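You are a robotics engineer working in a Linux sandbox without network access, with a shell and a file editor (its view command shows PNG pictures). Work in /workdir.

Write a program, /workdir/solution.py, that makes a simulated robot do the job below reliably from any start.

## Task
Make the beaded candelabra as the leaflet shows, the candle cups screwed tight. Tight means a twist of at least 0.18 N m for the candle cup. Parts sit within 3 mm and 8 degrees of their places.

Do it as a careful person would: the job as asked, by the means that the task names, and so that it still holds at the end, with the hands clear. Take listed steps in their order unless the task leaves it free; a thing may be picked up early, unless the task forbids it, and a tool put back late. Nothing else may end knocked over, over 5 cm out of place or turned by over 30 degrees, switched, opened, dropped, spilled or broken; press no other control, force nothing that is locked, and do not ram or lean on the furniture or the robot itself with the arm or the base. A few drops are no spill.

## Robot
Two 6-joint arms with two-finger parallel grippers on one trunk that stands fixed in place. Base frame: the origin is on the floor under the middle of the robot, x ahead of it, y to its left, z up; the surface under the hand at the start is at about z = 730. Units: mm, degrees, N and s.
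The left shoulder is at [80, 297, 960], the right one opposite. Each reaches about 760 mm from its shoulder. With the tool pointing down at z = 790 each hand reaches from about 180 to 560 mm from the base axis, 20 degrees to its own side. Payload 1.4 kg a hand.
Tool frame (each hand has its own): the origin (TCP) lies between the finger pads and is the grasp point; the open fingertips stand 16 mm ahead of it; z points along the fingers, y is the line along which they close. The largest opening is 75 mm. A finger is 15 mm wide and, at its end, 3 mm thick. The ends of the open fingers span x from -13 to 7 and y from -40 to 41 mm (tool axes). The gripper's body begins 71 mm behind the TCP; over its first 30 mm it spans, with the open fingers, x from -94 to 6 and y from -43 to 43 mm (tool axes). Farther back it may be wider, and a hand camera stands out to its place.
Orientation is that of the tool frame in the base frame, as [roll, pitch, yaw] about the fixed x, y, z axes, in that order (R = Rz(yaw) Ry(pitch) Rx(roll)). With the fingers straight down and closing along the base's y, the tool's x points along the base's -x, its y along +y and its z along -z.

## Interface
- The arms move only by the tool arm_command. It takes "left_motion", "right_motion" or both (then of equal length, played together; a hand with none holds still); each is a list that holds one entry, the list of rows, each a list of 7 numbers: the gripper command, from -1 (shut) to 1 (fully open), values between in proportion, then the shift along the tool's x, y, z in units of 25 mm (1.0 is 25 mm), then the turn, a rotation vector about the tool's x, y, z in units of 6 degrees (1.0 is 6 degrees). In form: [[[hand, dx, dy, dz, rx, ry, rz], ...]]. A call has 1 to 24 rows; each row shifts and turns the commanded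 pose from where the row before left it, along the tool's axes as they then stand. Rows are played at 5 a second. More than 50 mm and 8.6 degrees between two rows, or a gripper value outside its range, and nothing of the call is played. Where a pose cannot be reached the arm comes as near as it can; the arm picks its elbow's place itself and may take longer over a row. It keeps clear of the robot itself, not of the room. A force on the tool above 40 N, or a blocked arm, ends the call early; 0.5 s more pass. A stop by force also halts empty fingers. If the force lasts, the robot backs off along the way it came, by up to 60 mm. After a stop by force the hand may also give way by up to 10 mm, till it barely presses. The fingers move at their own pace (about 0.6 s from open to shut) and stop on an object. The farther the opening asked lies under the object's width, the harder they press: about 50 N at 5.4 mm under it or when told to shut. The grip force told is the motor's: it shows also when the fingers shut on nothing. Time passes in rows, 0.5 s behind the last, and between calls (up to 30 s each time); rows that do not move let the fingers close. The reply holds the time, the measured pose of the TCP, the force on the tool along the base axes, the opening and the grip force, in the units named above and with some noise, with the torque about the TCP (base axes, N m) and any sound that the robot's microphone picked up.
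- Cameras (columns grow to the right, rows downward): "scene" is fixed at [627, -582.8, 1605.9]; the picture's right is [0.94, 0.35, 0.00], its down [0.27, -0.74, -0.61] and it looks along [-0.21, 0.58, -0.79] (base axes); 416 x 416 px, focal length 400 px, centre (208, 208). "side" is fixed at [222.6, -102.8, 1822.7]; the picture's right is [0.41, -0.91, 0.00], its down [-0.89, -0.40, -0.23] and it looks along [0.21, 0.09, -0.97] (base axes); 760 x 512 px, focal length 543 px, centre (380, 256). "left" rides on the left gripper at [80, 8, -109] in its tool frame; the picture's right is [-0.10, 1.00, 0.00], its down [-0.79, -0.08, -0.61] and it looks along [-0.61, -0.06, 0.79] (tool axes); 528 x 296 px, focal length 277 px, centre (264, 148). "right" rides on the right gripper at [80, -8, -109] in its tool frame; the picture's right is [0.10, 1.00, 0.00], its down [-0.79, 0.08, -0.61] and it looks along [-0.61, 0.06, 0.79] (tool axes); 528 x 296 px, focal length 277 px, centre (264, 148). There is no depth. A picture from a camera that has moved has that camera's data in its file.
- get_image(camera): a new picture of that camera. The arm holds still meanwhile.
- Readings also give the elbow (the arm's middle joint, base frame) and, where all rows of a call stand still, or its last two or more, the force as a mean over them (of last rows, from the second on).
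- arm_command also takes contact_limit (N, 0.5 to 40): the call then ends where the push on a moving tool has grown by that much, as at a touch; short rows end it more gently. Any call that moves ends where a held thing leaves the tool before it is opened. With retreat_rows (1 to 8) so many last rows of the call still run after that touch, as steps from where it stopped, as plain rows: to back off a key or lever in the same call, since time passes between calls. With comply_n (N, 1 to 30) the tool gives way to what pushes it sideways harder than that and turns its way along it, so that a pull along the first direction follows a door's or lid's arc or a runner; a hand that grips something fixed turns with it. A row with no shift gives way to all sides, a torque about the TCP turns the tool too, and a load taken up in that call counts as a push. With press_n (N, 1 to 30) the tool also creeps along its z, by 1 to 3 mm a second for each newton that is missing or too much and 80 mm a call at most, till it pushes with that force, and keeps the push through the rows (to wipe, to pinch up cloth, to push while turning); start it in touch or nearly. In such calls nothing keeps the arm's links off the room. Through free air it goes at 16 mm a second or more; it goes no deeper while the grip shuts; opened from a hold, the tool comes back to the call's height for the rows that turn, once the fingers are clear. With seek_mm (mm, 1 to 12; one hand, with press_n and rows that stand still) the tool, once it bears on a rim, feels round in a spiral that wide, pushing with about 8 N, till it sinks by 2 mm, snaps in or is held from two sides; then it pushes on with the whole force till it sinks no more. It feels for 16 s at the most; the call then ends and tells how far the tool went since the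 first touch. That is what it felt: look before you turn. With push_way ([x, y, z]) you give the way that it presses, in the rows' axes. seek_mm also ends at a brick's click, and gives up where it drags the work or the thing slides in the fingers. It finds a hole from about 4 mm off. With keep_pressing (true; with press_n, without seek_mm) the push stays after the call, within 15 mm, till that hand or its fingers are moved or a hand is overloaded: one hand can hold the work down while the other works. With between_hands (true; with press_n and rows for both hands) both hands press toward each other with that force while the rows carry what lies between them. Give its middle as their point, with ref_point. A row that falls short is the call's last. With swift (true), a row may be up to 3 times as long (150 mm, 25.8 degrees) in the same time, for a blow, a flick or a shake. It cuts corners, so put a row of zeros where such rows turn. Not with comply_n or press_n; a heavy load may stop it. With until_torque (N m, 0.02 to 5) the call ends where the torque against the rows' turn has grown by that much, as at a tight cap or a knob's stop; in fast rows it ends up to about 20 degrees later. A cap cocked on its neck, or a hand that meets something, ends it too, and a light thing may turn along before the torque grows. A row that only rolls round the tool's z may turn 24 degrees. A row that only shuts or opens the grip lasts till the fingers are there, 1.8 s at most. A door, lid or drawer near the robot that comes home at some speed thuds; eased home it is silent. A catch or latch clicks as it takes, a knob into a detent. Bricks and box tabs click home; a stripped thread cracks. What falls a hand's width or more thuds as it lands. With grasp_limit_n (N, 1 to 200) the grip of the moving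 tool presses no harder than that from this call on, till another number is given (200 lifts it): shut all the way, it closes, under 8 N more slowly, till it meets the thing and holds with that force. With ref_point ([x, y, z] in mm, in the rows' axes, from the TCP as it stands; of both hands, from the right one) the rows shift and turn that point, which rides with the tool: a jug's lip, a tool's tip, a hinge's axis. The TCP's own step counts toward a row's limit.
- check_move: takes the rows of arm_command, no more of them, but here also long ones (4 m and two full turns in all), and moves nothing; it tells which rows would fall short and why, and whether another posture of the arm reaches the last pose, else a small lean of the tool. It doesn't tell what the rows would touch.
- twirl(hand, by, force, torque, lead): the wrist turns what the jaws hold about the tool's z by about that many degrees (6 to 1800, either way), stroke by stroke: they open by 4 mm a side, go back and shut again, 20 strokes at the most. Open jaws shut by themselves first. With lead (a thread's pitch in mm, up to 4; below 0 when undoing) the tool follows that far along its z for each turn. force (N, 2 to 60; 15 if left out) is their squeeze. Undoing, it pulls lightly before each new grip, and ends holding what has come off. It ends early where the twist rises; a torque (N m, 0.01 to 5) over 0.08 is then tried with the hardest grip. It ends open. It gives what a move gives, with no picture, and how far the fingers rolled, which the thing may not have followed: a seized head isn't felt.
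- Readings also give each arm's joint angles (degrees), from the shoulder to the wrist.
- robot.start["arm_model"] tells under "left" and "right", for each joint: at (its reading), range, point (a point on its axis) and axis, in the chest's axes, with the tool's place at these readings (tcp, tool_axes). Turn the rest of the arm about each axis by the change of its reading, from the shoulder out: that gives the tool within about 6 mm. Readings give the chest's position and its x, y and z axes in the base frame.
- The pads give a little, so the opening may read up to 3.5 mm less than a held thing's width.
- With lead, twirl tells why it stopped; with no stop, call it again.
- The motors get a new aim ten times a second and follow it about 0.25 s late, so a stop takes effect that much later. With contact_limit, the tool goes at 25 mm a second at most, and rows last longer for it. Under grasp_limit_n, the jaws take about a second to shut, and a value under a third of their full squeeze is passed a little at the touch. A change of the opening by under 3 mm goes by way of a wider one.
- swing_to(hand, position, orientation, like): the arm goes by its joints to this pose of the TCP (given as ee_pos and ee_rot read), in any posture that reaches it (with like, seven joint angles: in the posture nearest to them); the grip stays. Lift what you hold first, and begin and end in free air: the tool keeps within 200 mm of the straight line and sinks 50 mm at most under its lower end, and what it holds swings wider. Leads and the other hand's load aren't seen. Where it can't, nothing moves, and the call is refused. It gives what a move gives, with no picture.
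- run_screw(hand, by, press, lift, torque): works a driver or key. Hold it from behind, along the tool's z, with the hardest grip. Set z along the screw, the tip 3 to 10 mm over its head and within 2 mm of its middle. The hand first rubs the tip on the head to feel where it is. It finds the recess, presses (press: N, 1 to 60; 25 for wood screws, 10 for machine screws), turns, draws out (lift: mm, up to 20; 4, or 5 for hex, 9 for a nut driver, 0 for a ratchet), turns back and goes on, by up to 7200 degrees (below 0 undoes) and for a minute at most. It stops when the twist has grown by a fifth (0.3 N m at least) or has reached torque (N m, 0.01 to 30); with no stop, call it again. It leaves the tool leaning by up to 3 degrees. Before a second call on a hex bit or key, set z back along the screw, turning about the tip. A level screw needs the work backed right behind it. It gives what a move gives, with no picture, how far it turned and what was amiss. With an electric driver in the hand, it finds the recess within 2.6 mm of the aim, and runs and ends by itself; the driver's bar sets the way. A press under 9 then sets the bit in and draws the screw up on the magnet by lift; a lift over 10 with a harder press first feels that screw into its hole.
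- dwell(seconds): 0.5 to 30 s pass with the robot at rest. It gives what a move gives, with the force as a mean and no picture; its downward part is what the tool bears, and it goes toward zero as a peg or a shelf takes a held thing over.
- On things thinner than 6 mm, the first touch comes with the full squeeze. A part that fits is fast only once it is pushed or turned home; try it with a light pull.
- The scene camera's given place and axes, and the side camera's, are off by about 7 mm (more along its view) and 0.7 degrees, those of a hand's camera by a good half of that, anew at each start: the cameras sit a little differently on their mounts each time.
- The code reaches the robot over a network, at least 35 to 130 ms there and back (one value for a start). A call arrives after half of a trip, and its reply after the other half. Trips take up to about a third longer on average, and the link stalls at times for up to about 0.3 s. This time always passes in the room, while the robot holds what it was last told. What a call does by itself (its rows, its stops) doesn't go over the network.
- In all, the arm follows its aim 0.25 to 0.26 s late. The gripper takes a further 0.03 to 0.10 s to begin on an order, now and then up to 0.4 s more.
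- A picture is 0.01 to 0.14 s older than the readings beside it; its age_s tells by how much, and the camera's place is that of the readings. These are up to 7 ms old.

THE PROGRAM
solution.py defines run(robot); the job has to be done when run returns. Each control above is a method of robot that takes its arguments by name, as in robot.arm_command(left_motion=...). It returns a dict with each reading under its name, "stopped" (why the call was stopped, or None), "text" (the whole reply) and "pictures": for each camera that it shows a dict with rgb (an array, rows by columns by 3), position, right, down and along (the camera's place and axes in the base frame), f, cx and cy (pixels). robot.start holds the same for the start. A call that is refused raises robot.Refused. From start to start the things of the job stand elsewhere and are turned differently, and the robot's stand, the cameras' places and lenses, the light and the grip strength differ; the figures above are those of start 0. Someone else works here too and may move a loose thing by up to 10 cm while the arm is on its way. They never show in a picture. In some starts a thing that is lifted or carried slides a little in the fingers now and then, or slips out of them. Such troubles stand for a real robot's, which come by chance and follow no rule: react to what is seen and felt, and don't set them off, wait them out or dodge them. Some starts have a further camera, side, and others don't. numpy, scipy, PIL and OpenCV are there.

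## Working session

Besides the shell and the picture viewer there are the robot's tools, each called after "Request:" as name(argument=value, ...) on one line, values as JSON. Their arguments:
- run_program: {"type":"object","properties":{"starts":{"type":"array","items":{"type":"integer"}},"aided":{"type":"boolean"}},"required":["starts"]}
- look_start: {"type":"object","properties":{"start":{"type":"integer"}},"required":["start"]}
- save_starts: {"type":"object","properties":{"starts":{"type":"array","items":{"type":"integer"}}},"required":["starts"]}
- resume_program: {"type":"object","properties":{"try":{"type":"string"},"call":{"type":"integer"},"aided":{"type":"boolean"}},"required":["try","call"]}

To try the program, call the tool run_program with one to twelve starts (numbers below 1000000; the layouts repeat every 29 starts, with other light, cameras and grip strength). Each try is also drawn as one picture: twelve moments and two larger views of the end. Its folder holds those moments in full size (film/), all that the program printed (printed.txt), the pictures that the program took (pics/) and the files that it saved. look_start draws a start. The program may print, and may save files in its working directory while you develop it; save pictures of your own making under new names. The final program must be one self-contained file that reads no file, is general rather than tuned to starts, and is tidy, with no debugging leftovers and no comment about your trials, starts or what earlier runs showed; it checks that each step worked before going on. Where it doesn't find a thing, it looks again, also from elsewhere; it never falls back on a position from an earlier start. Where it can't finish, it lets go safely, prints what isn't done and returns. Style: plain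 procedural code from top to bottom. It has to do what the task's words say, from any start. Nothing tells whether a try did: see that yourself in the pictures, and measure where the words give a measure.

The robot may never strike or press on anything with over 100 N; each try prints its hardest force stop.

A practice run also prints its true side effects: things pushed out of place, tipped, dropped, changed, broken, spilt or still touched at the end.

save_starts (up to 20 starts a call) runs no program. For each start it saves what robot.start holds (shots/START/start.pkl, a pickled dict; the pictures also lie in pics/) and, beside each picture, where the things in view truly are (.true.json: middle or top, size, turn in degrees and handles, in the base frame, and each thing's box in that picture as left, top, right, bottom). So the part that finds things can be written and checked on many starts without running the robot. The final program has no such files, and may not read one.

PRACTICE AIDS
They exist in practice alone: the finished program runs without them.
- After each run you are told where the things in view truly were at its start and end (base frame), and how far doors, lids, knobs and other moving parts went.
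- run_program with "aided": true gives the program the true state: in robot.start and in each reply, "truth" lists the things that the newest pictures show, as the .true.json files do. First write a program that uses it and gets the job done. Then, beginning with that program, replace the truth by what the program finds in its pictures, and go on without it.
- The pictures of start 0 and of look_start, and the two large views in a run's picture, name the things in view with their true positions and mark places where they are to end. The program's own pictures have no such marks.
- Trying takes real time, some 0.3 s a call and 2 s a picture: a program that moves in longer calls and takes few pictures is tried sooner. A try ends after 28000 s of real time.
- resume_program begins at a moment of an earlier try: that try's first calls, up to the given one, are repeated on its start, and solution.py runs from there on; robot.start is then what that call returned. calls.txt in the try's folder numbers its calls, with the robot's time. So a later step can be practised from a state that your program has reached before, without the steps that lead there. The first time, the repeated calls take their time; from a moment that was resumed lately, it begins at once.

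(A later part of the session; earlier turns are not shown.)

```bash
cd /workdir; cat dev/vis.py dev/cal.py
```

```text
# ---------------------------------------------------------------- shapes

def ball(radius, height):
    return [(np.sqrt(radius ** 2 - z ** 2), z) for z in np.linspace(-height / 2, height / 2, 9)]


def shape(colour, *solids, marks=None, hold=0):
    """A thing of revolution: convex solids of (radius, height) rings, the circles seen on its face,
    and the height at which the fingers take it."""
    rings = np.array([ring for solid in solids for ring in solid], float)
    return SimpleNamespace(colour=colour, solids=solids, rings=rings, radius=rings[:, 0].max(), half=rings[-1, 1],
                           marks=[(3.7, rings[-1, 1])] if marks is None else marks, hold=hold)


SHAPES = {
    "blue": shape("blue", ball(13, 21)),
    "green": shape("green", ball(16, 26)),
    "red": shape("red", [(8, -10), (12.6, -3.5), (12.6, 3.5), (8, 10)]),
    "orange": shape("orange", [(7.5, -12), (10, -8), (10, 8), (7.5, 12)], hold=3),
    "white": shape("white", [(10.5, -6), (12, -3.5), (12, 3.5), (10.5, 6)], hold=1),
    "dish": shape("brass", [(22.5, -5), (22.5, 5)], marks=[(21, 5), (3.7, -2.5)], hold=1.5),
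    "cup": shape("brass", [(7, -18), (7, -5)], [(11, -6), (13.5, -4), (13.5, 18)], marks=[(11.3, 18)], hold=6),
    "collar": shape("brass", [(13.5, -1.5), (13.5, 1.5)], marks=[]),
}
CIRCLE = np.array([[np.cos(a), np.sin(a), 0] for a in np.linspace(0, 2 * np.pi, 48, endpoint=False)])
# One finger and its slide in the tool frame; y counts outward from the pad.
FINGER = np.array([[6, 0, 15], [6, 2, 15], [-5, 0, 15], [6, 7, -10], [6, 24, -56], [6, 24, -70], [6, 0, -70],
                   [-42, 0, -34], [-60, 0, -38], [-60, 24, -70]], float)
SLIDE = np.array(list(itertools.product((7, -70), (-36, 24), (-64, -85))), float)
FOCAL, PRINCIPAL = 277.0, np.array([263.5, 147.5])


def frame_of(axis):
    """A rotation that takes the vertical to this axis."""
    across = CROSS[2] @ axis
    size = np.linalg.norm(across)
    return turn((across / size if size > 1e-9 else np.array([1.0, 0, 0])) * np.degrees(np.arctan2(size, axis[2])))


def lean_of(kind, axis):
    """Degrees by which a part is off upright; a bead's two ends are alike."""
    return np.degrees(np.arccos(np.clip(axis[2] if SHAPES[kind].colour == "brass" else abs(axis[2]), -1, 1)))


def rest_height(kind, axis):
    """Height of a part's middle over its lowest point."""
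    return (SHAPES[kind].rings @ [np.hypot(axis[0], axis[1]), -axis[2]]).max()


def project(camera, points):
    local = (points - camera[0]) @ camera[1]
    return local[..., :2] / np.maximum(local[..., 2:], 1) * FOCAL + PRINCIPAL


def on_level(camera, pixel, height):
    way = np.append((pixel - PRINCIPAL) / FOCAL, 1) @ camera[1].T
    return camera[0] + way * (height - camera[0][2]) / min(way[2], -0.05)


def along_polygon(corners, count):
    """Evenly spaced points on an open polygon, and its direction at them."""
    length = np.append(0, np.cumsum(np.linalg.norm(np.diff(corners, axis=0), axis=1)))
    at = np.linspace(0, length[-1], 2 * count + 1)
    points = np.stack([np.interp(at, length, column) for column in corners.T], -1)
    return points[1::2], points[2::2] - points[:-1:2]


def inside_hull(hull, pixels, margin):
    sides = np.roll(hull, -1, 0) - hull
    outward = sides[:, ::-1] * [1, -1] / (np.linalg.norm(sides, axis=1, keepdims=True) + 1e-9)
    return (pixels @ outward.T - (hull * outward).sum(1) < -margin).all(1)


def hulls_of(camera, solids, centre, axis=UP):
    """The points of each solid that bound it in the camera's picture."""
    ring = CIRCLE @ frame_of(axis).T
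    clouds = [np.concatenate([centre + r * ring + z * axis for r, z in solid]) for solid in solids]
    return [cloud[cv2.convexHull(project(camera, cloud).astype(np.float32), returnPoints=False)[:, 0]]
            for cloud in clouds]


def silhouette(camera, hulls, covers=()):
    """Points and directions of the outer edge of these hulls, as far as no cover hides it."""
    flat = [project(camera, hull) for hull in [*hulls, *covers]]
    pieces = []
    for index, hull in enumerate(hulls):
        points, ways = along_polygon(np.vstack([hull, hull[:1]]), 48)
        pixels, shown = project(camera, points), np.ones(len(points), bool)
        for other in flat[:index] + flat[index + 1:]:
            shown &= ~inside_hull(other, pixels, -0.7)
        pieces.append((points[shown], ways[shown]))
    return [np.concatenate(column) for column in zip(*pieces)]


def outline(camera, kind, centre, axis=UP):
    """Points and directions of a part's silhouette, then the same for the marks on its face."""
    form = SHAPES[kind]
    if form.colour != "brass" and axis @ (camera[0] - centre) < 0:
        axis = -axis
    ring = CIRCLE @ frame_of(axis).T
    marks = [(np.zeros((0, 3)), np.zeros((0, 3)))]
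    for r, z in form.marks:
        sight = camera[0] - centre - z * axis
        if sight @ axis / np.linalg.norm(sight) > (0.15 if z > 0 else 0.45):
            marks.append(along_polygon(centre + z * axis + r * np.vstack([ring, ring[:1]]), 16))
    return (silhouette(camera, hulls_of(camera, form.solids, centre, axis)),
            [np.concatenate(column) for column in zip(*marks)])


# ---------------------------------------------------------------- pictures

def hand_camera(arm):
    """The hand's camera in its tool frame."""
    return arm.mount[0] + arm.errors[20:23], arm.mount[1] @ turn(arm.errors[23:26])


def finger_points(points, opening, side):
    return (points + [0, opening / 2, 0]) * [1, side, 1]


def blot(view, pixels):
    """Leave the convex patch around these pixels out of all matching."""
    cv2.fillConvexPoly(view.free, cv2.convexHull(np.round(pixels).astype(np.int32)), 0)


def settle_view(view):
    """Bring a view's camera and the mask of the gripper up to the arm's newest calibration."""
    arm = view.arm
    view.camera = camera_pose(arm, view.q, arm.errors)
    view.tool = true_pose(arm, view.q, arm.errors)
    view.free = np.ones(view.rgb.shape[:2], np.float32)
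    for side, solid in itertools.product((1, -1), (FINGER, SLIDE)):
        blot(view, project(hand_camera(arm), finger_points(solid, view.opening, side)))
    view.free = cv2.erode(view.free, np.ones((3, 3)))


def slopes_of(image):
    """Products of a picture's colour gradients, from which the slope in any direction follows."""
    contrast = (image - 0.5 * image.mean(2, keepdims=True)) / np.median(image[:110])
    dx, dy = (cv2.Scharr(contrast, cv2.CV_32F, *order) / 32 for order in ((1, 0), (0, 1)))
    return np.dstack([(dx * dx).sum(2), (dx * dy).sum(2), (dy * dy).sum(2)])


def make_view(arm, picture, opening):
    """A hand camera's picture, with its colours reckoned against the grey of the fingers."""
    place, axes = given_camera(picture)
    R = axes @ arm.mount[1].T
    view = SimpleNamespace(arm=arm, q=inverse(arm, place - R @ arm.mount[0], R), rgb=picture["rgb"], opening=opening)
    settle_view(view)
    smooth = cv2.GaussianBlur(view.rgb.astype(np.float32), (0, 0), 0.7)
    log = np.log(smooth + 8)
    tone = np.dstack([log[..., 0] - log[..., 1], log[..., 1] - log[..., 2], log.mean(2)])
    grey = tone[cv2.dilate(view.free, np.ones((11, 11))) == 0]
    view.tone = tone - np.median(grey[grey[:, 2] < np.percentile(grey[:, 2], 75)], 0)
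    view.slopes = slopes_of(smooth)
    return view


def take_view(arm):
    picture = arm.robot.get_image(camera=arm.name)["pictures"][arm.name]
    return make_view(arm, picture, width(arm))


def likeness(tone, colour):
    """From 0 to 1, how well tones (log red/green, log green/blue, log brightness) fit a colour."""
    a, b, light = np.moveaxis(tone, -1, 0)
    margins = {
        "blue": lambda: [(-a - b - 0.3) / 0.2, (-b - 0.15) / 0.15],
        "green": lambda: [(-a - 0.2) / 0.15, (b - 0.05) / 0.15],
        "red": lambda: [(a - 0.33) / 0.2, (0.3 * a - b) / 0.15],
        "orange": lambda: [(a - 0.28) / 0.12, (b - 0.38) / 0.15, (2.6 * a - 0.05 - b) / 0.2, (b - 0.6 * a) / 0.15],
        "white": lambda: [(0.06 - b) / 0.08, (b + 0.12) / 0.1, (light - 0.6) / 0.3],
        "pale": lambda: [(light - 2 * np.abs(b + 0.1) - 0.7) / 1.6],
        "brass": lambda: [(b - 2.2 * a - 0.1) / 0.2, (a + 0.1) / 0.1, (b - 0.2) / 0.15],
        "slate": lambda: [(0.03 - b) / 0.06, (b + 0.25) / 0.1, (0.9 - light) / 0.2],
    }[colour]()
    return np.clip(0.5 + np.min(margins, 0), 0, 1)


def sample(image, pixels):
    flat = pixels.reshape(len(pixels), -1, 2).astype(np.float32)
    return cv2.remap(image, flat, None, cv2.INTER_LINEAR).reshape(pixels.shape[:-1] + image.shape[2:])


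def drawn(camera, points, ways):
    """Pixels of edge points and the edge's normals there."""
    pixels = project(camera, points)
    along = project(camera, points + 0.01 * ways) - pixels
    return pixels, along[:, ::-1] * [1, -1] / (np.linalg.norm(along, axis=1, keepdims=True) + 1e-12)


def edge_strength(view, pixels, normals):
    """Slope of the picture across and along edges with these normals; pixels is (edge, place, 2)."""
    xx, xy, yy = np.moveaxis(sample(view.slopes, pixels), -1, 0)
    nx, ny = normals[:, :1], normals[:, 1:]
    across = np.maximum(xx * nx * nx + 2 * xy * nx * ny + yy * ny * ny, 0)
    return np.sqrt(across), np.sqrt(np.maximum(xx + yy - across, 0))


def edge_score(view, pixels, normals, seen=1.0):
    across, along = edge_strength(view, pixels, normals)
    weight = seen * np.ones_like(across)
    return (weight * (across - along) / (across + along + 0.02)).sum(0) / (weight.sum(0) + 2)


def shifts_within(reach):
    steps = np.arange(-np.ceil(reach), np.ceil(reach) + 1)
    grid = np.stack(np.meshgrid(steps, steps), -1).reshape(-1, 2)
    return grid[np.linalg.norm(grid, axis=1) <= reach + 0.5]


def shifted(view, centre, shift):
    """The place at the same depth that shows this many pixels away."""
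    depth = (centre - view.camera[0]) @ view.camera[1][:, 2]
    return centre + view.camera[1][:, :2] @ shift * depth / FOCAL


def match(view, kind, centre, axis=UP, reach=4):
    """Best score of a part within reach mm of a place, and where it has it; None if it can't be seen there."""
    middle, depth = project(view.camera, centre), (centre - view.camera[0]) @ view.camera[1][:, 2]
    if depth < 60 or (np.abs(middle - PRINCIPAL) > PRINCIPAL).any():
        return None
    edge, marks = outline(view.camera, kind, centre, axis)
    pixels, normals = drawn(view.camera, *edge)
    shifts = shifts_within(reach * FOCAL / depth)
    seen = sample(view.free, pixels[:, None] + shifts)
    if seen.mean() < 0.5:
        return None
    score = edge_score(view, pixels[:, None] + shifts, normals, seen)
    if len(marks[0]):
        spots, across = drawn(view.camera, *marks)
        spots = spots[:, None] + shifts
        score = 0.75 * score + 0.25 * edge_score(view, spots, across, sample(view.free, spots))
    size = np.linalg.norm(pixels - middle, axis=1).mean()
    for sign, band in ((0.3, pixels - 0.2 * size * normals), (0.2, (pixels + middle) / 2),
                       (-0.5, pixels + (2 + 0.1 * size) * normals)):
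        spots = band[::2, None] + shifts
        seen = sample(view.free, spots)
        score += sign * (seen * likeness(sample(view.tone, spots), SHAPES[kind].colour)).sum(0) / (seen.sum(0) + 1)
    best = np.argmax(score)
    return score[best], shifted(view, centre, shifts[best])


def edge_offsets(view, pixels, normals, reach):
    """How far along its normal each edge point truly lies, and how much that can be trusted."""
    steps = np.arange(-reach, reach + 0.01, 0.25)
    across, along = edge_strength(view, pixels[:, None] + steps[:, None] * normals[:, None], normals)
    strength = np.maximum(across - 0.7 * along, 0)
    peak = np.argmax(strength * np.exp(-(steps / reach) ** 2), 1)
    top = strength[np.arange(len(peak)), peak]
    weight = np.maximum(strength - 0.6 * top[:, None], 0) * (np.abs(steps - steps[peak][:, None]) < 1.6)
    return (weight * steps).sum(1) / (weight.sum(1) + 1e-9), top / (top + 0.03)


def slides(points, directions=np.eye(3)):
    """How points move for 1 mm along each direction."""
    return directions[:, None] + 0 * points


def spins(points, pivot, axes=np.eye(3)):
    """How points move for 1 degree about each axis."""
    return np.cross(np.radians(axes)[:, None], points - pivot)


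def fit_edges(view, points, ways, motions, spread):
    """Least-squares amounts of some motions that lay edge points on the picture's edges,
    and the information matrix of the picture about those amounts."""
    amounts, prior = np.zeros(len(motions)), np.diag(1 / np.square(spread))
    for reach in (3, 2, 2):
        moved = points + np.tensordot(amounts, motions, 1)
        pixels, normals = drawn(view.camera, moved, ways)
        slope = np.einsum("mpd,pd->pm", project(view.camera, moved + 0.1 * motions) - pixels, normals) / 0.1
        offsets, trust = edge_offsets(view, pixels, normals, reach)
        trust *= sample(view.free, pixels[:, None])[:, 0]
        step = np.zeros(len(motions))
        for scale in (3, 1, 0.6, 0.6):
            weight = trust / (1 + ((offsets - slope @ step) / scale) ** 2)
            information = slope.T * weight @ slope
            step = np.linalg.solve(information + prior, slope.T @ (weight * offsets) - prior @ amounts)
        amounts += step
    return amounts, information


def sighting(view, kind, centre, axis=UP, reach=4):
    """A part as one view shows it near a place: score, middle, and the information about that middle."""
    found = match(view, kind, centre, axis, reach)
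    if found is None:
        return None
    score, centre = found
    points, ways = outline(view.camera, kind, centre, axis)[0]
    step, information = fit_edges(view, points, ways, slides(points), [15, 15, 15])
    return SimpleNamespace(view=view, kind=kind, score=score, centre=centre + step, information=information,
                           pixel=project(view.camera, centre + step))


# ---------------------------------------------------------------- finding the base and the parts

NEEDED = {"blue": 3, "green": 1, "red": 2, "orange": 3, "white": 3, "dish": 3, "cup": 3}
TABLE, TRAY_TOP, RIM_TOP, BASE_TOP, COLLAR_TOP = 730.0, 739.0, 744.0, 757.0, 760.0
TRAY, BASE = np.array([136.0, 300]), np.array([37.0, 114])
ROD_SPACING, ROD_RADIUS = 78.0, 3.0
ROD_TIP = {-1: 831.5, 0: 897.5, 1: 831.5}
GRID = np.stack(np.meshgrid(np.arange(220, 850, 3.0), np.arange(-580, 580, 3.0), [0], indexing="ij"), -1)[:, :, 0]


def on_base(base, points):
    """Points of the candelabra's own frame (heights as they are) in the robot's; base is x, y and yaw."""
    return np.asarray(points) @ about(2, base[2]).T + [base[0], base[1], 0]


def off_base(base, points):
    return (points - [base[0], base[1], 0]) @ about(2, base[2])


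def rod_point(base, rod, height):
    return on_base(base, [0, rod * ROD_SPACING, height])


def ground(base, places):
    """Height of what lies under places, and the distance to the nearest step in it."""
    local = np.abs(off_base(base, places)[..., :2])
    tray, slab = (local - TRAY).max(-1), (local - BASE).max(-1)
    return np.where(slab < 0, BASE_TOP, np.where(tray < 0, TRAY_TOP, TABLE)), np.minimum(abs(tray), abs(slab))


def from_above(views, colour, height):
    """The table as these views show it from above: a grid at this height, and the likeness to a colour on it."""
    grid = GRID + np.multiply.outer(height, UP)
    total, weight = np.zeros(grid.shape[:2], np.float32), np.full(grid.shape[:2], 1e-3, np.float32)
    for view in views:
        pixels = project(view.camera, grid)
        distance = np.linalg.norm(grid - view.camera[0], axis=-1)
        seen = sample(view.free, pixels) * np.minimum(250 / distance, 1.3) ** 4 * (distance < 520)
        total += seen * sample(likeness(view.tone, colour), pixels)
        weight += seen
    return grid, total / weight


def ring_mean(image, inner, outer):
    """Mean of a grid's values from inner to outer mm round each of its places."""
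    radius = 3 * np.hypot(*np.mgrid[-7:8, -7:8])
    ring = (radius >= inner) & (radius < outer)
    return cv2.filter2D(image, -1, ring / ring.sum())


def guesses(views, kind, floor):
    """Places of a kind of part, the likeliest first: a blob of its colour, or for a white bead a pale ring."""
    form = SHAPES[kind]
    if kind == "white":
        grid, pale = from_above(views, "pale", floor + 2 * form.half)
        blob = ring_mean(pale, 5, 10) - np.maximum(pale, ring_mean(pale, 13, 19))
        grid, least = grid - form.half * UP, 0.003
    else:
        grid, colour = from_above(views, form.colour, floor + form.half)
        blob = cv2.GaussianBlur(colour, (0, 0), form.radius / 5) - cv2.GaussianBlur(colour, (0, 0), form.radius / 2)
        least = 0.06
    peaks = (blob == cv2.dilate(blob, np.ones((9, 9)))) & (blob > least)
    return grid[peaks][np.argsort(-blob[peaks])]


def fuse(sightings, guess, spread):
    """The place that several sightings and a guess agree on."""
    total = np.diag(1 / np.square(spread))
    pull = total @ guess
    for s in sightings:
        weight = np.linalg.inv(4 * np.linalg.inv(s.information + 1e-4 * np.eye(3)) + 0.5 * np.eye(3))
        total, pull = total + weight, pull + weight @ s.centre
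    return np.linalg.solve(total, pull)


def examine(views, kind, guess, axis=UP, reach=12, slack=6):
    """A part of this kind as the views show it within reach mm of a guess whose height is good to slack mm."""
    centre = guess
    for radius in (reach, 3):
        seen = [sighting(view, kind, centre, axis, radius)
                for view in views if np.linalg.norm(centre - view.camera[0]) < 520]
        seen = sorted((s for s in seen if s), key=lambda s: -s.score)
        if not seen:
            return None
        good = [s for s in seen if s.score > 0.7 * seen[0].score] or seen[:1]
        centre = fuse(good, guess, [50, 50, slack])
    score = np.mean([s.score for s in seen[:len(seen) // 2 + 1]])
    return SimpleNamespace(kind=kind, centre=centre, axis=axis, sightings=good, score=score, slack=5, rod=None,
                           failures=0)


def identify(views, base, kind, guess, reach=12):
    """A part resting near a guess: upright if it clearly looks so, else in the lie that fits best."""
    floor, step = ground(base, guess)
    slack = 0.5 if step > SHAPES[kind].radius + 5 else 4

    def resting(place, axis, radius):
        return examine(views, kind, np.append(place[:2], floor + rest_height(kind, axis)), axis, radius, slack)

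    upright = resting(guess, UP, reach)
    if upright is None or upright.score < 0.25:
        return None
    brass = SHAPES[kind].colour == "brass"
    axes = list(CIRCLE[:48 if brass else 24:2]) + [-UP] * brass
    views = [s.view for s in upright.sightings[:3]]
    others = [resting(upright.centre, axis, 6) for axis in axes]
    best = max((part for part in others if part), key=lambda part: part.score, default=upright)
    return best if best.score > resting(upright.centre, UP, 6).score + 0.05 else upright


def find_base(views):
    """Place and yaw of the slate base, or None."""
    grid, slate = from_above(views, "slate", BASE_TOP)
    brass = cv2.GaussianBlur(from_above(views, "brass", COLLAR_TOP)[1], (0, 0), 2)
    pad = np.mgrid[-48:49, -48:49].transpose(1, 2, 0) * 3.0
    best = (0, None)
    for yaw in range(-30, 31, 3):
        local = pad @ about(2, yaw)[:2, :2]
        rods = sum(np.linalg.norm(local - [0, rod * ROD_SPACING], axis=-1) < 7 for rod in ROD_TIP)
        slab = (np.abs(local) < BASE).all(-1)
        score = cv2.filter2D(slate, -1, slab / slab.sum()) + cv2.filter2D(brass, -1, rods / rods.sum())
        if score.max() > best[0]:
            best = (score.max(), np.append(grid.reshape(-1, 3)[score.argmax(), :2], yaw))
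    return best[1] if best[0] > 0.7 else None


def find_leaflet(views, base):
    """Front, right and left end of the leaflet's foot in the candelabra's frame; if unseen, all behind the tray."""
    grid, white = from_above(views, "white", TABLE + 3)
    local = off_base(base, grid)
    paper = (white > 0.55) & (local[..., 0] > TRAY[0]) & (np.abs(local[..., 1]) < TRAY[1] + 100)
    paper = cv2.morphologyEx(paper.astype(np.uint8), cv2.MORPH_OPEN, np.ones((3, 3)))
    count, labels, stats, _ = cv2.connectedComponentsWithStats(paper)
    if count < 2 or stats[1:, cv2.CC_STAT_AREA].max() < 300:
        return np.array([TRAY[0] + 20, -TRAY[1] / 2, TRAY[1] / 2])
    sheet = local[labels == 1 + stats[1:, cv2.CC_STAT_AREA].argmax()]
    foot = sheet[sheet[:, 0] < sheet[:, 0].min() + 45]
    return np.array([foot[:, 0].min(), foot[:, 1].min(), foot[:, 1].max()])


def vacant(job, place):
    """Whether a further part could lie here: off the leaflet, the rods and the known parts."""
    x, y, _ = off_base(job.base, place)
    front, right, left = job.leaflet
    taken = [part.centre for part in job.parts] + [rod_point(job.base, rod, 0) for rod in ROD_TIP]
    return not (x > front and right < y < left) and all(np.hypot(*(place - other)[:2]) > 19 for other in taken)


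def find_parts(job, views, wanted, any_lie=False):
    """Add to the job's loose parts up to the wanted numbers of each kind, the surest first."""
    floor, found = ground(job.base, GRID)[0], []
    for kind, count in wanted.items():
        places = [guess for guess in guesses(views, kind, floor)[:60] if vacant(job, guess)]
        for guess in places[:count + {"white": 16, "dish": 9, "cup": 9}.get(kind, 3)]:
            part = identify(views, job.base, kind, guess) if any_lie else examine(views, kind, guess)
            found += [part] if part and part.score > 0.5 else []
    wanted = dict(wanted)
    for part in sorted(found, key=lambda part: -part.score):
        if wanted[part.kind] and vacant(job, part.centre):
            job.parts.append(part)
            wanted[part.kind] -= 1


# ---------------------------------------------------------------- calibration

FINGERTIP = np.array([6.0, 1, 15])
FINGER_RIM = np.array([[6, 12.5, -28], [6, 7, -10], [6, 2, 15], [6, 0, 15], [-5, 0, 15], [-25, 0, -13]], float)


def find_fingertips(arm, views):
    """Pixels of the two open fingertips, which stand still while all behind them blurs."""
    still = np.mean([view.rgb for view in views], 0).astype(np.float32)
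    view = SimpleNamespace(camera=hand_camera(arm), slopes=slopes_of(cv2.GaussianBlur(still, (0, 0), 0.7)),
                           free=np.ones(still.shape[:2], np.float32))
    tips = []
    for side in (1, -1):
        points, ways = along_polygon(finger_points(FINGER_RIM, 75, side), 60)
        pixels, normals = drawn(view.camera, points, ways)
        tip = finger_points(FINGERTIP, 75, side)
        shifts = shifts_within(28)
        move = shifted(view, tip, shifts[np.argmax(edge_score(view, pixels[:, None] + shifts, normals))]) - tip
        across = view.camera[1].T[:2]
        step = fit_edges(view, points + move, ways, slides(points, across), [3, 3])[0]
        tips.append(project(view.camera, tip + move + step @ across))
    return np.array(tips)


def adjust(arms, marks, base=None):
    """Fit both arms' errors, the marks' places and the base to all sightings of the marks."""
    seen = [(index, s) for index, mark in enumerate(marks) for s in mark.sightings]
    loose = np.array([mark.rod is None for mark in marks], bool)
    start = np.array([mark.centre for mark in marks]).reshape(-1, 3)
    slack = np.array([[100, 100, mark.slack] for mark in marks]).reshape(-1, 3)[loose]
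    fixed = np.array([[0, mark.rod * ROD_SPACING, mark.centre[2]] for mark in marks if mark.rod is not None])
    tips = np.array([finger_points(FINGERTIP, 75, side) for side in (1, -1)])
    own = [[(index, s) for index, s in seen if s.view.arm is arm] for arm in arms]
    data = [(np.array([index for index, _ in rows], int), np.array([s.view.q for _, s in rows]).reshape(-1, 6),
             np.array([s.pixel for _, s in rows]).reshape(-1, 2)) for rows in own]
    count = len(SPREAD) * len(arms)

    def unpack(x):
        places = start.copy()
        places[loose] += x[count + 3:].reshape(-1, 3)
        if len(fixed):
            places[~loose] = on_base(base + x[count:count + 3], fixed)
        return x[:count].reshape(len(arms), -1) * SPREAD + USUAL, places

    def misfit(x):
        errors, places = unpack(x)
        pixels = []
        for arm, error, (index, q, pixel) in zip(arms, errors, data):
            mount = (arm.mount[0] + error[20:23], arm.mount[1] @ turn(error[23:26]))
            pixels.append(2 * (project(mount, tips) - arm.tips))
            if len(index):
                p, R = camera_pose(arm, q, error)
                local = np.einsum("ni,nij->nj", places[index] - p, R)
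                pixels.append(local[:, :2] / local[:, 2:] * FOCAL + PRINCIPAL - pixel)
        pixels = np.concatenate(pixels).ravel()
        return np.concatenate([pixels / (1 + pixels ** 2 / 2) ** 0.3, x[:count], x[count:count + 3] / 100,
                               (x[count + 3:].reshape(-1, 3) / slack).ravel()])

    first = np.concatenate([(arm.errors - USUAL) / SPREAD for arm in arms] + [np.zeros(3 + 3 * loose.sum())])
    x = least_squares(misfit, first, ftol=1e-4, max_nfev=25).x
    errors, places = unpack(x)
    for arm, error in zip(arms, errors):
        arm.errors = error
    for mark, place in zip(marks, places):
        mark.centre = place
    return None if base is None else base + x[count:count + 3]


def align_wrist(arm, sightings):
    """Search for the wrist's zeros at which this arm's views agree best on where the beads lie."""
    q = np.array([s.view.q for s in sightings])
    ways = np.array([np.append((s.pixel - PRINCIPAL) / FOCAL, 1) for s in sightings])
    heights = np.array([735 + SHAPES[s.kind].half for s in sightings])
    pairs = np.array([[a.kind == b.kind and a.view is not b.view for a in sightings] for b in sightings])

    def agreement(errors):
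        p, R = camera_pose(arm, q, errors)
        way = np.einsum("nij,nj->ni", R, ways)
        places = p + way * ((heights - p[:, 2]) / way[:, 2])[:, None]
        return (pairs / (1 + ((places[:, None] - places) ** 2).sum(-1) / 64)).sum()

    grid = itertools.product(range(-10, 11, 2), range(-6, 7, 2), range(-8, 9, 2))
    arm.errors = max((np.r_[arm.errors[:3], zeros, arm.errors[6:]] for zeros in grid), key=agreement)


def gather(sightings, gap):
    """Group sightings of one kind that point to the same place."""
    marks = []
    for s in sorted(sightings, key=lambda s: -s.information.trace()):
        place = on_level(s.view.camera, s.pixel, 735 + SHAPES[s.kind].half)
        near = [m for m in marks if m.kind == s.kind and np.linalg.norm(m.centre - place) < gap]
        if not near:
            marks.append(SimpleNamespace(kind=s.kind, centre=place, sightings=[s], slack=5, rod=None))
        elif all(other.view is not s.view for other in near[0].sightings):
            near[0].sightings.append(s)
    return [mark for mark in marks if len(mark.sightings) > 1]


def calibrate(job, views):
    """Learn both arms' errors from their views of the table, and where everything is. False if the base isn't seen."""
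    def refit(marks, base=None):
        base = adjust(job.arms, marks, base)
        for view in views:
            settle_view(view)
        return base

    for arm in job.arms:
        arm.tips = find_fingertips(arm, [view for view in views if view.arm is arm])
    refit([])
    beads = [sighting(view, kind, guess, reach=7) for view in views for kind in ("blue", "green", "red", "orange")
             for guess in guesses([view], kind, 735)[:4]]
    beads = [s for s in beads if s and s.score > 0.6]
    for arm in job.arms:
        own = [s for s in beads if s.view.arm is arm]
        if own:
            align_wrist(arm, own)
    for view in views:
        settle_view(view)
    for gap in (25, 15):
        refit(gather(beads, gap))
    base = find_base(views)
    collars = [] if base is None else [examine(views, "collar", rod_point(base, rod, COLLAR_TOP - 1.5)) for rod in ROD_TIP]
    if not collars or not all(collar and collar.score > 0.4 for collar in collars):
        return False
    for rod, collar in zip(ROD_TIP, collars):
        collar.rod, collar.centre[2] = rod, COLLAR_TOP - 1.5
    job.base, job.leaflet, job.parts = base, find_leaflet(views, base), []
    find_parts(job, views, NEEDED)
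    sure = [part for part in job.parts if part.score > 0.7]
    for part in sure:
        height, step = ground(base, part.centre)
        if step > SHAPES[part.kind].radius + 5:
            part.centre[2], part.slack = height + SHAPES[part.kind].half, 0.5
    job.base = refit(sure + collars, base)
    return True
```

```bash
cd /workdir; cat dev/plan.py dev/sv.py
```

```text
# ---------------------------------------------------------------- keeping clear

def hand_spheres(opening, load=0):
    """The gripper, its camera, the wrist and a load of this radius as spheres in the tool frame."""
    spheres = [(80, 0, -109, 15), (60, 0, -107, 12), (40, 0, -105, 12), (20, 0, -103, 12), (1.5, 0, 10, load)]
    spheres += [(x, y, z, 16) for x in (-79, -55, -32, -8) for y in (-28, 0, 28) for z in (-80, -95)]
    spheres += [(-44, 0, z, 42) for z in (-125, -160, -200, -240)]
    for z in (13, 8, 2, -5, -13, -22, -32, -44, -57):
        r = max(np.interp(z, [-56, -10, 15], [12, 3.5, 1]), 2)
        front = np.interp(z, [-38, -34, 15], [-60, -42, -5])
        for x in np.linspace(front + r, 6 - r, int((6 - front) / (2.2 * r)) + 1):
            spheres += [(x, side * (opening / 2 + r), z, r) for side in (1, -1)]
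    spheres = np.array(spheres, float)
    return spheres[spheres[:, 3] > 0]


def stack_top(job, rod):
    return COLLAR_TOP + sum(2 * SHAPES[kind].half for kind in job.stacks[rod])


def obstacles(job, but=None):
    """All that stands on the table but one part or one rod's stack, as upright rounded boxes in the
    candelabra's frame: x, y, half length, half width, rounding and top."""
    front, right, left = job.leaflet
    boxes = [(0, 0, *TRAY, 0, TRAY_TOP), (0, 0, *BASE, 0, BASE_TOP)]
    for side in (1, -1):
        boxes += [(side * (TRAY[0] - 2), 0, 2, TRAY[1], 0, RIM_TOP), (0, side * (TRAY[1] - 2), TRAY[0], 2, 0, RIM_TOP)]
    for back, top in ((0, 750), (12, 800), (25, 860), (40, 920), (55, 1040)):
        boxes.append((front + back + 100, (left + right) / 2, 100, (left - right) / 2, 0, top))
    for rod, stack in job.stacks.items():
        boxes.append((0, rod * ROD_SPACING, 0, 0, ROD_RADIUS, ROD_TIP[rod]))
        if rod != but and stack:
            boxes.append((0, rod * ROD_SPACING, 0, 0, max(SHAPES[kind].radius for kind in stack), stack_top(job, rod)))
    for part in job.parts:
        if part is not but:
            form = SHAPES[part.kind]
            radius = form.radius if abs(part.axis[2]) > 0.9 else np.hypot(form.radius, form.half)
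            top = part.centre[2] + rest_height(part.kind, -part.axis)
            boxes.append((*off_base(job.base, part.centre)[:2], 0, 0, radius, top))
    return np.array(boxes, float)


def clearance(job, poses, spheres, boxes):
    """For each pose of the tool, the least gap between its spheres and the boxes or the bounds of the work space."""
    p, R = (np.array(column) for column in zip(*poses))
    centres = p[:, None] + spheres[:, :3] @ np.swapaxes(R, 1, 2)
    local = off_base(job.base, centres)[:, :, None]
    beside = np.linalg.norm(np.maximum(np.abs(local[..., :2] - boxes[:, :2]) - boxes[:, 2:4], 0), axis=-1) - boxes[:, 4]
    gaps = np.hypot(np.maximum(beside, 0), np.maximum(local[..., 2] - boxes[:, 5], 0)).min(-1)
    low = centres[..., 2] < 930
    bounds = np.where(low, np.minimum(centres[..., 0] - 140, 570 - np.abs(centres[..., 1])), 100)
    return (np.minimum(gaps, bounds) - spheres[:, 3]).min(-1)


def heading_of(R):
    return np.degrees(np.arctan2(-R[0, 1], R[1, 1]))


def ahead_of(R):
    """The level direction in which the tool faces."""
    return about(2, heading_of(R))[:, 0]


def bearing(arm, place):
    return np.degrees(np.arctan2(place[1] - arm.shoulder[1], place[0] - arm.shoulder[0]))


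def raised(arm, q):
    """Joint readings for the same attitude above everything, drawn back as far as the reach demands."""
    p, R = true_pose(arm, q, arm.errors)
    inward = about(2, bearing(arm, p))[:, 0]
    ways = (joints_for(arm, np.append(p[:2], max(p[2], height)) - back * inward, R)
            for height in (965, 900, 850) for back in range(0, 160, 25))
    return next((way for way in ways if way is not None), q)


def travel(job, arm, q, load=0):
    """Swing to joint readings by the first route that keeps clear, else by the clearest."""
    start, spheres, boxes = inverse(arm, *arm.aim), hand_spheres(width(arm), load), obstacles(job)
    first, last = raised(arm, start), raised(arm, q)
    routes = []
    for stops in ([q], [(start + first) / 2, q], [(q + last) / 2, q], [first, q], [last, q], [first, last, q]):
        path = np.concatenate([np.linspace(a, b, 25) for a, b in zip([start] + stops, stops)])
        p, R = true_pose(arm, path, arm.errors)
        gaps = np.minimum(clearance(job, zip(p, R), spheres, boxes), p[:, 2] - TABLE - 25)
        gone = np.append(0, np.cumsum(np.linalg.norm(np.diff(p, axis=0), axis=1)))
        wanted = np.minimum(20, np.minimum(gaps[0] - 4 + 0.15 * gone, gaps[-1] - 4 + 0.15 * (gone[-1] - gone)))
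        routes.append((min((gaps - wanted).min(), 0), stops))
        if routes[-1][0] == 0:
            break
    for stop in max(routes, key=lambda route: route[0])[1]:
        halt = swing(arm, stop)
        if halt:
            return halt
    return None


# ---------------------------------------------------------------- choosing how to take and bring a part

TILTS = (20, 26, 32, 38, 43, 47, 50, 53, 56)
BACK_TILTS = (-40, -33)
HEADING_STEPS = (0, 12, -12, 24, -24, 36, -36, 50, -50, 65, -65, 80, -80)


def jaw_gap(kind):
    return 2 * SHAPES[kind].radius + 15


def grip_offset(kind, axis, tilt, lift=0):
    """Where a part's middle lies from the TCP, in the axes of a tool of heading 0 that keeps its fingertips and
    camera off the floor, and lift mm more; None if the pads can't reach down to it so."""
    c, s = np.cos(np.radians(tilt)), np.sin(np.radians(tilt))
    hold = SHAPES[kind].hold * axis
    tips = 15.5 * c + 6.5 * abs(s)
    height = max(tips + 1.5, 80 * s - 109 * c + 16) + lift - rest_height(kind, axis) - hold[2]
    if height - tips > 2:
        return None
    offset = attitude(0, tilt) @ [1.5, 0, np.clip((height - 1.5 * s) / c, 7, 14)]
    offset[2] = min(offset[2], -height)
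    return offset - hold


def grasp_pose(part, heading, tilt, lift):
    offset = grip_offset(part.kind, part.axis @ about(2, heading), tilt, lift)
    return None if offset is None else (part.centre - about(2, heading) @ offset, attitude(heading, tilt))


def hover_pose(p, R):
    return p + 40 * UP - 15 * ahead_of(R), R


def effort(tilt, swerve, gap):
    """A cost for a way of holding the tool: steep or flat, turned aside, or close to other things."""
    return abs(tilt - 35) / 12 + (swerve / 40) ** 2 + max(12 - gap, 0) ** 2 / 25 + 30 * (gap < 0.5)


def reachable(arm, poses):
    return all(joints_for(arm, p, R, margin=1) is not None for p, R in poses)


def grasps(job, arm, part, tilt, headings, lifts):
    """Ways of this arm to take a part at a tilt, the cheapest first."""
    boxes = obstacles(job, but=part)
    boxes = boxes[boxes[:, 5] > ground(job.base, part.centre)[0] + 1]
    radial = bearing(arm, part.centre)
    ways = [SimpleNamespace(arm=arm, part=part, heading=heading, tilt=tilt, lift=lift,
                            pose=grasp_pose(part, heading, tilt, lift))
            for heading in headings for lift in lifts]
    ways = [way for way in ways if way.pose and within_limits(inverse(arm, *way.pose), -3)]
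    if not ways:
        return
    spheres = hand_spheres(jaw_gap(part.kind))
    gaps = np.minimum(clearance(job, [way.pose for way in ways], spheres, boxes),
                      clearance(job, [hover_pose(*way.pose) for way in ways], spheres, boxes))
    for way, gap in zip(ways, gaps):
        way.cost = effort(tilt, (way.heading - radial + 180) % 360 - 180, gap) + way.lift / 2
    for way in sorted(ways, key=lambda way: way.cost):
        if way.cost < 30 and reachable(arm, [way.pose, hover_pose(*way.pose)]):
            yield way


def seat_height(job, kind, rod):
    """Height of a part's middle once it is in its place."""
    return ROD_TIP[rod] + CUP_SEAT if kind == "cup" else stack_top(job, rod) + SHAPES[kind].half


CUP_SEAT = 7.5


def rod_pose(job, rod, height, heading, tilt, offset):
    return rod_point(job.base, rod, height) - about(2, heading) @ offset, attitude(heading, tilt)


def threading(job, arm, kind, rod, tilt):
    """The cheapest way of this arm to bring a part held at this tilt down a rod, or None."""
    offset, radial = grip_offset(kind, UP, tilt), bearing(arm, rod_point(job.base, rod, 0))
    if offset is None:
        return None
    top = ROD_TIP[rod] + SHAPES[kind].half
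    heights = (top + 14, top, max(top - 25, seat_height(job, kind, rod)))
    spheres, boxes, ways = hand_spheres(jaw_gap(kind)), obstacles(job, but=rod), []
    for swerve in HEADING_STEPS[:9]:
        poses = [rod_pose(job, rod, height, radial + swerve, tilt, offset) for height in heights]
        if kind == "cup":
            poses.append(rod_pose(job, rod, heights[-1], radial + swerve - 40, tilt, offset))
        if within_limits(inverse(arm, *poses[0]), -3):
            ways.append(SimpleNamespace(heading=radial + swerve, poses=poses,
                                        cost=effort(tilt, swerve, clearance(job, poses, spheres, boxes).min() + 2)))
    ways = sorted((way for way in ways if way.cost < 30), key=lambda way: way.cost)
    return next((way for way in ways if reachable(arm, way.poses)), None)


def awkwardness(kind, axis):
    """A cost for letting a part go with this axis: it comes to stand, lies, stands on its head, or tumbles."""
    lean = lean_of(kind, axis)
    if lean < (10 if kind == "cup" else 20):
        return lean / 8
    if abs(lean - 90) < 10:
        return 15 + abs(lean - 90) / 8
    return 30 if lean > 170 else 60


def plan_direct(job, kind, rod):
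    """The cheapest way to take a standing part of this kind straight to the rod, or None."""
    plans = []
    for arm, tilt in itertools.product(job.arms, TILTS):
        onto = threading(job, arm, kind, rod, tilt)
        for part in job.parts if onto else []:
            if part.kind == kind and lean_of(kind, part.axis) < 20:
                headings = bearing(arm, part.centre) + np.array(HEADING_STEPS)
                way = next(grasps(job, arm, part, tilt, headings, (0, 5) if SHAPES[kind].half > 9 else (0,)), None)
                if way:
                    way.onto = onto
                    way.cost += onto.cost + 0.5 * (arm is not job.busy) - rod * part.centre[1] / 100 + 5 * part.failures
                    plans.append(way)
    return min(plans, key=lambda way: way.cost, default=None)


def plan_shift(job, kind):
    """The cheapest way to take a part of this kind in order to stand it up or bring it nearer, or None."""
    plans = []
    for part, arm in itertools.product([part for part in job.parts if part.kind == kind], job.arms):
        lying = abs(part.axis[2]) < 0.5
        headings = bearing(arm, part.centre) + np.array(HEADING_STEPS)
        if lying:
            headings = np.degrees(np.arctan2(part.axis[1], part.axis[0])) + np.array([0, 90, 180, 270])
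        for tilt in TILTS + BACK_TILTS:
            for way in itertools.islice(grasps(job, arm, part, tilt, headings, (0, 2, 5, 8, 11, 13.5)), 4 if lying else 1):
                held = part.axis @ way.pose[1]
                way.cost += 5 * part.failures + min(awkwardness(kind, attitude(0, other) @ held)
                                                    for other in TILTS[:-2] + BACK_TILTS)
                way.onto = None
                plans.append(way)
    return min(plans, key=lambda way: way.cost, default=None)


def plan_put(job, arm, held):
    """The best pose in which to set the held part down within both arms' reach, or None."""
    spots = [np.array([x, y, 0.0]) for x in range(310, 480, 20) for y in range(-200, 201, 25)]
    spots = [spot for spot in spots if ground(job.base, spot)[1] > 38
             and all(np.hypot(*(spot - part.centre)[:2]) > 60 for part in job.parts)]
    ways = []
    for tilt in sorted({*TILTS[:-2], *BACK_TILTS, min(held.tilt, 53)}):
        cost = awkwardness(held.kind, attitude(0, tilt) @ held.axis)
        for spot, swerve in itertools.product(spots, range(-90, 91, 30)):
            R = attitude(bearing(arm, spot) + swerve, tilt)
            foot = -R @ held.axis
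            askew = 1 - (foot[0] if held.kind == "cup" or held.kind == "dish" else abs(foot[0]))
            ways.append((cost + 4 * askew * (abs(foot[2]) < 0.5) + (swerve / 60) ** 2 + abs(spot[1]) / 80
                         + abs(spot[0] - 390) / 150, spot, R))
    spheres, boxes = hand_spheres(jaw_gap(held.kind)), obstacles(job)
    for _, spot, R in sorted(ways, key=lambda way: way[0]):
        floor = ground(job.base, spot)[0]
        pose = (spot + (floor + rest_height(held.kind, R @ held.axis)) * UP - R @ held.centre, R)
        poses = [pose, hover_pose(*pose)]
        if reachable(arm, poses) and clearance(job, poses, spheres, boxes[boxes[:, 5] > floor + 1]).min() > 6:
            return pose
    return None


# ---------------------------------------------------------------- looking

# Looks over the table by the left hand (mirrored for the right): swing and reach
# from the shoulder, height, heading and tilt.
SURVEY = [(25, 250, 960, 18, 0), (12, 430, 950, 20, 18), (15, 430, 900, -35, 25), (0, 460, 950, -55, 24),
          (-3, 500, 960, 2, 24), (-25, 490, 960, -5, 22), (-44, 470, 960, -2, 26), (-32, 390, 960, -32, 6),
          (-28, 360, 880, -25, 32), (-12, 320, 880, 14, 20), (-45, 290, 950, -62, 0), (-15, 230, 950, -10, 0),
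          (10, 300, 930, -60, 0)]
PARKED = (22, 290, 960, 22, 5)


def station(arm, swing_angle, reach, height, heading, tilt):
    p = about(2, swing_angle * arm.side) @ [reach, 0, height] + arm.shoulder * [1, 1, 0]
    return inverse(arm, p, attitude(heading * arm.side, tilt))


def survey(job, shift):
    """Views of the whole table from both hands; shift varies the places they are taken from."""
    views = []
    for arm in job.arms:
        swing(arm, station(arm, *PARKED))
    for arm in job.arms:
        for stop in SURVEY:
            swing(arm, station(arm, *np.add(stop, [4 * shift, -15 * shift, 5 * shift, 8 * shift, 0])))
            views.append(take_view(arm))
        swing(arm, station(arm, *PARKED))
    return views


def engage(job, arm):
    """Give the table to this arm, and park the other."""
    if job.busy and job.busy is not arm:
        travel(job, job.busy, station(job.busy, *PARKED))
    job.busy = arm


def candelabra_hulls(job, camera):
    """Hulls of the collars, the rods and all that is on them."""
    hulls = []
    for rod, stack in job.stacks.items():
        height = COLLAR_TOP
        hulls += hulls_of(camera, SHAPES["collar"].solids, rod_point(job.base, rod, height - SHAPES["collar"].half))
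        for kind in stack:
            middle = ROD_TIP[rod] + CUP_SEAT if kind == "cup" else height + SHAPES[kind].half
            hulls += hulls_of(camera, SHAPES[kind].solids, rod_point(job.base, rod, middle))
            height = middle + SHAPES[kind].half
        if "dish" not in stack:
            hulls += hulls_of(camera, [[(ROD_RADIUS, height), (ROD_RADIUS, ROD_TIP[rod])]], rod_point(job.base, rod, 0))
    return hulls


def missing(job):
    """How many parts of each kind are neither on a rod nor known to lie somewhere."""
    have = [part.kind for part in job.parts] + [kind for stack in job.stacks.values() for kind in stack]
    return {kind: count - have.count(kind) for kind, count in NEEDED.items() if count > have.count(kind)}


def search(job, near):
    """Look for the missing parts, first from where a place shows best, then from everywhere else."""
    def remoteness(stop):
        camera = camera_pose(*stop, stop[0].errors)
        aside = (np.abs(project(camera, near) - [PRINCIPAL[0], 70]) / [PRINCIPAL[0], 90]).max()
        return np.linalg.norm(near - camera[0]) + 300 * max(aside, 0.5) + 60 * (stop[0] is not job.busy)

    stops = sorted(((arm, station(arm, *stop)) for arm in job.arms for stop in SURVEY), key=remoteness)
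    views = []
    for first, last in ((0, 3), (3, 8), (8, len(stops))):
        for arm, q in sorted(stops[first:last], key=lambda stop: (stop[0] is not job.busy, stop[1][0])):
            engage(job, arm)
            arm.grip = 1.0
            travel(job, arm, q)
            views.append(take_view(arm))
            for hull in candelabra_hulls(job, views[-1].camera):
                blot(views[-1], project(views[-1].camera, hull))
        find_parts(job, views, missing(job), any_lie=True)
        if not missing(job):
            return


def look_closely(job, arm, part):
    """The part as the hand's camera now shows it, near where it was last seen; None if it isn't there."""
    seen = identify([take_view(arm)], job.base, part.kind, part.centre)
    if seen is None or seen.score < 0.45:
        return None
    if np.linalg.norm(seen.centre - part.centre) < 4:
        seen.centre = fuse(seen.sightings, np.append(part.centre[:2], seen.centre[2]), [1.2, 1.2, 0.5])
    seen.failures = part.failures
    return seen


def see_held(view, held):
    """Correct where the held part sits in the tool frame, and its axis. Tells how sure the picture is of it."""
    p, R = view.tool
    centre, axis = p + R @ held.centre, R @ held.axis
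    leans = [(0, 0)] + [(x, y) for x, y in 15 * CIRCLE[::6, :2]] + [(x, y) for x, y in 30 * CIRCLE[::6, :2]]
    trials = [(match(view, held.kind, centre, turn([*lean, 0]) @ axis, 8), lean) for lean in leans]
    trials = [(found[0] - 0.04 * any(lean), found[1], lean) for found, lean in trials if found]
    if not trials:
        return 0
    score, place, lean = max(trials, key=lambda trial: trial[0])
    axis, slid = turn([*lean, 0]) @ axis, any(lean) or np.linalg.norm(place - centre) > 3
    points, ways = (np.concatenate(column) for column in zip(*outline(view.camera, held.kind, place, axis)))
    directions = frame_of((place - view.camera[0]) / np.linalg.norm(place - view.camera[0])).T
    motions = np.concatenate([slides(points, directions), spins(points, place, np.eye(3)[:2])])
    step = fit_edges(view, points, ways, motions, [3, 3, 2.5, 6, 6] if slid else [3, 3, 0.6, 1, 1])[0]
    held.centre, held.axis = (place + step[:3] @ directions - p) @ R, turn([*step[3:], 0]) @ axis @ R
    return score


def see_rod(job, view, rod, held):
    """Where a rod's tip is as this view shows the candelabra, and how sure the picture is of it."""
    p, R = view.tool
    tip = rod_point(job.base, rod, ROD_TIP[rod])
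    covers = hulls_of(view.camera, SHAPES[held.kind].solids, p + R @ held.centre, R @ held.axis)
    points, ways = silhouette(view.camera, candelabra_hulls(job, view.camera), covers)
    pixels, normals = drawn(view.camera, points, ways)
    shifts = shifts_within(7)
    scores = edge_score(view, pixels[:, None] + shifts, normals, sample(view.free, pixels[:, None] + shifts))
    move = shifted(view, tip, shifts[scores.argmax()]) - tip
    motions = np.concatenate([slides(points), spins(points, tip)])
    step = fit_edges(view, points + move, ways, motions, [1, 1, 1, 0.2, 0.2, 0.2])[0]
    return tip + move + step[:3], scores.max()
```

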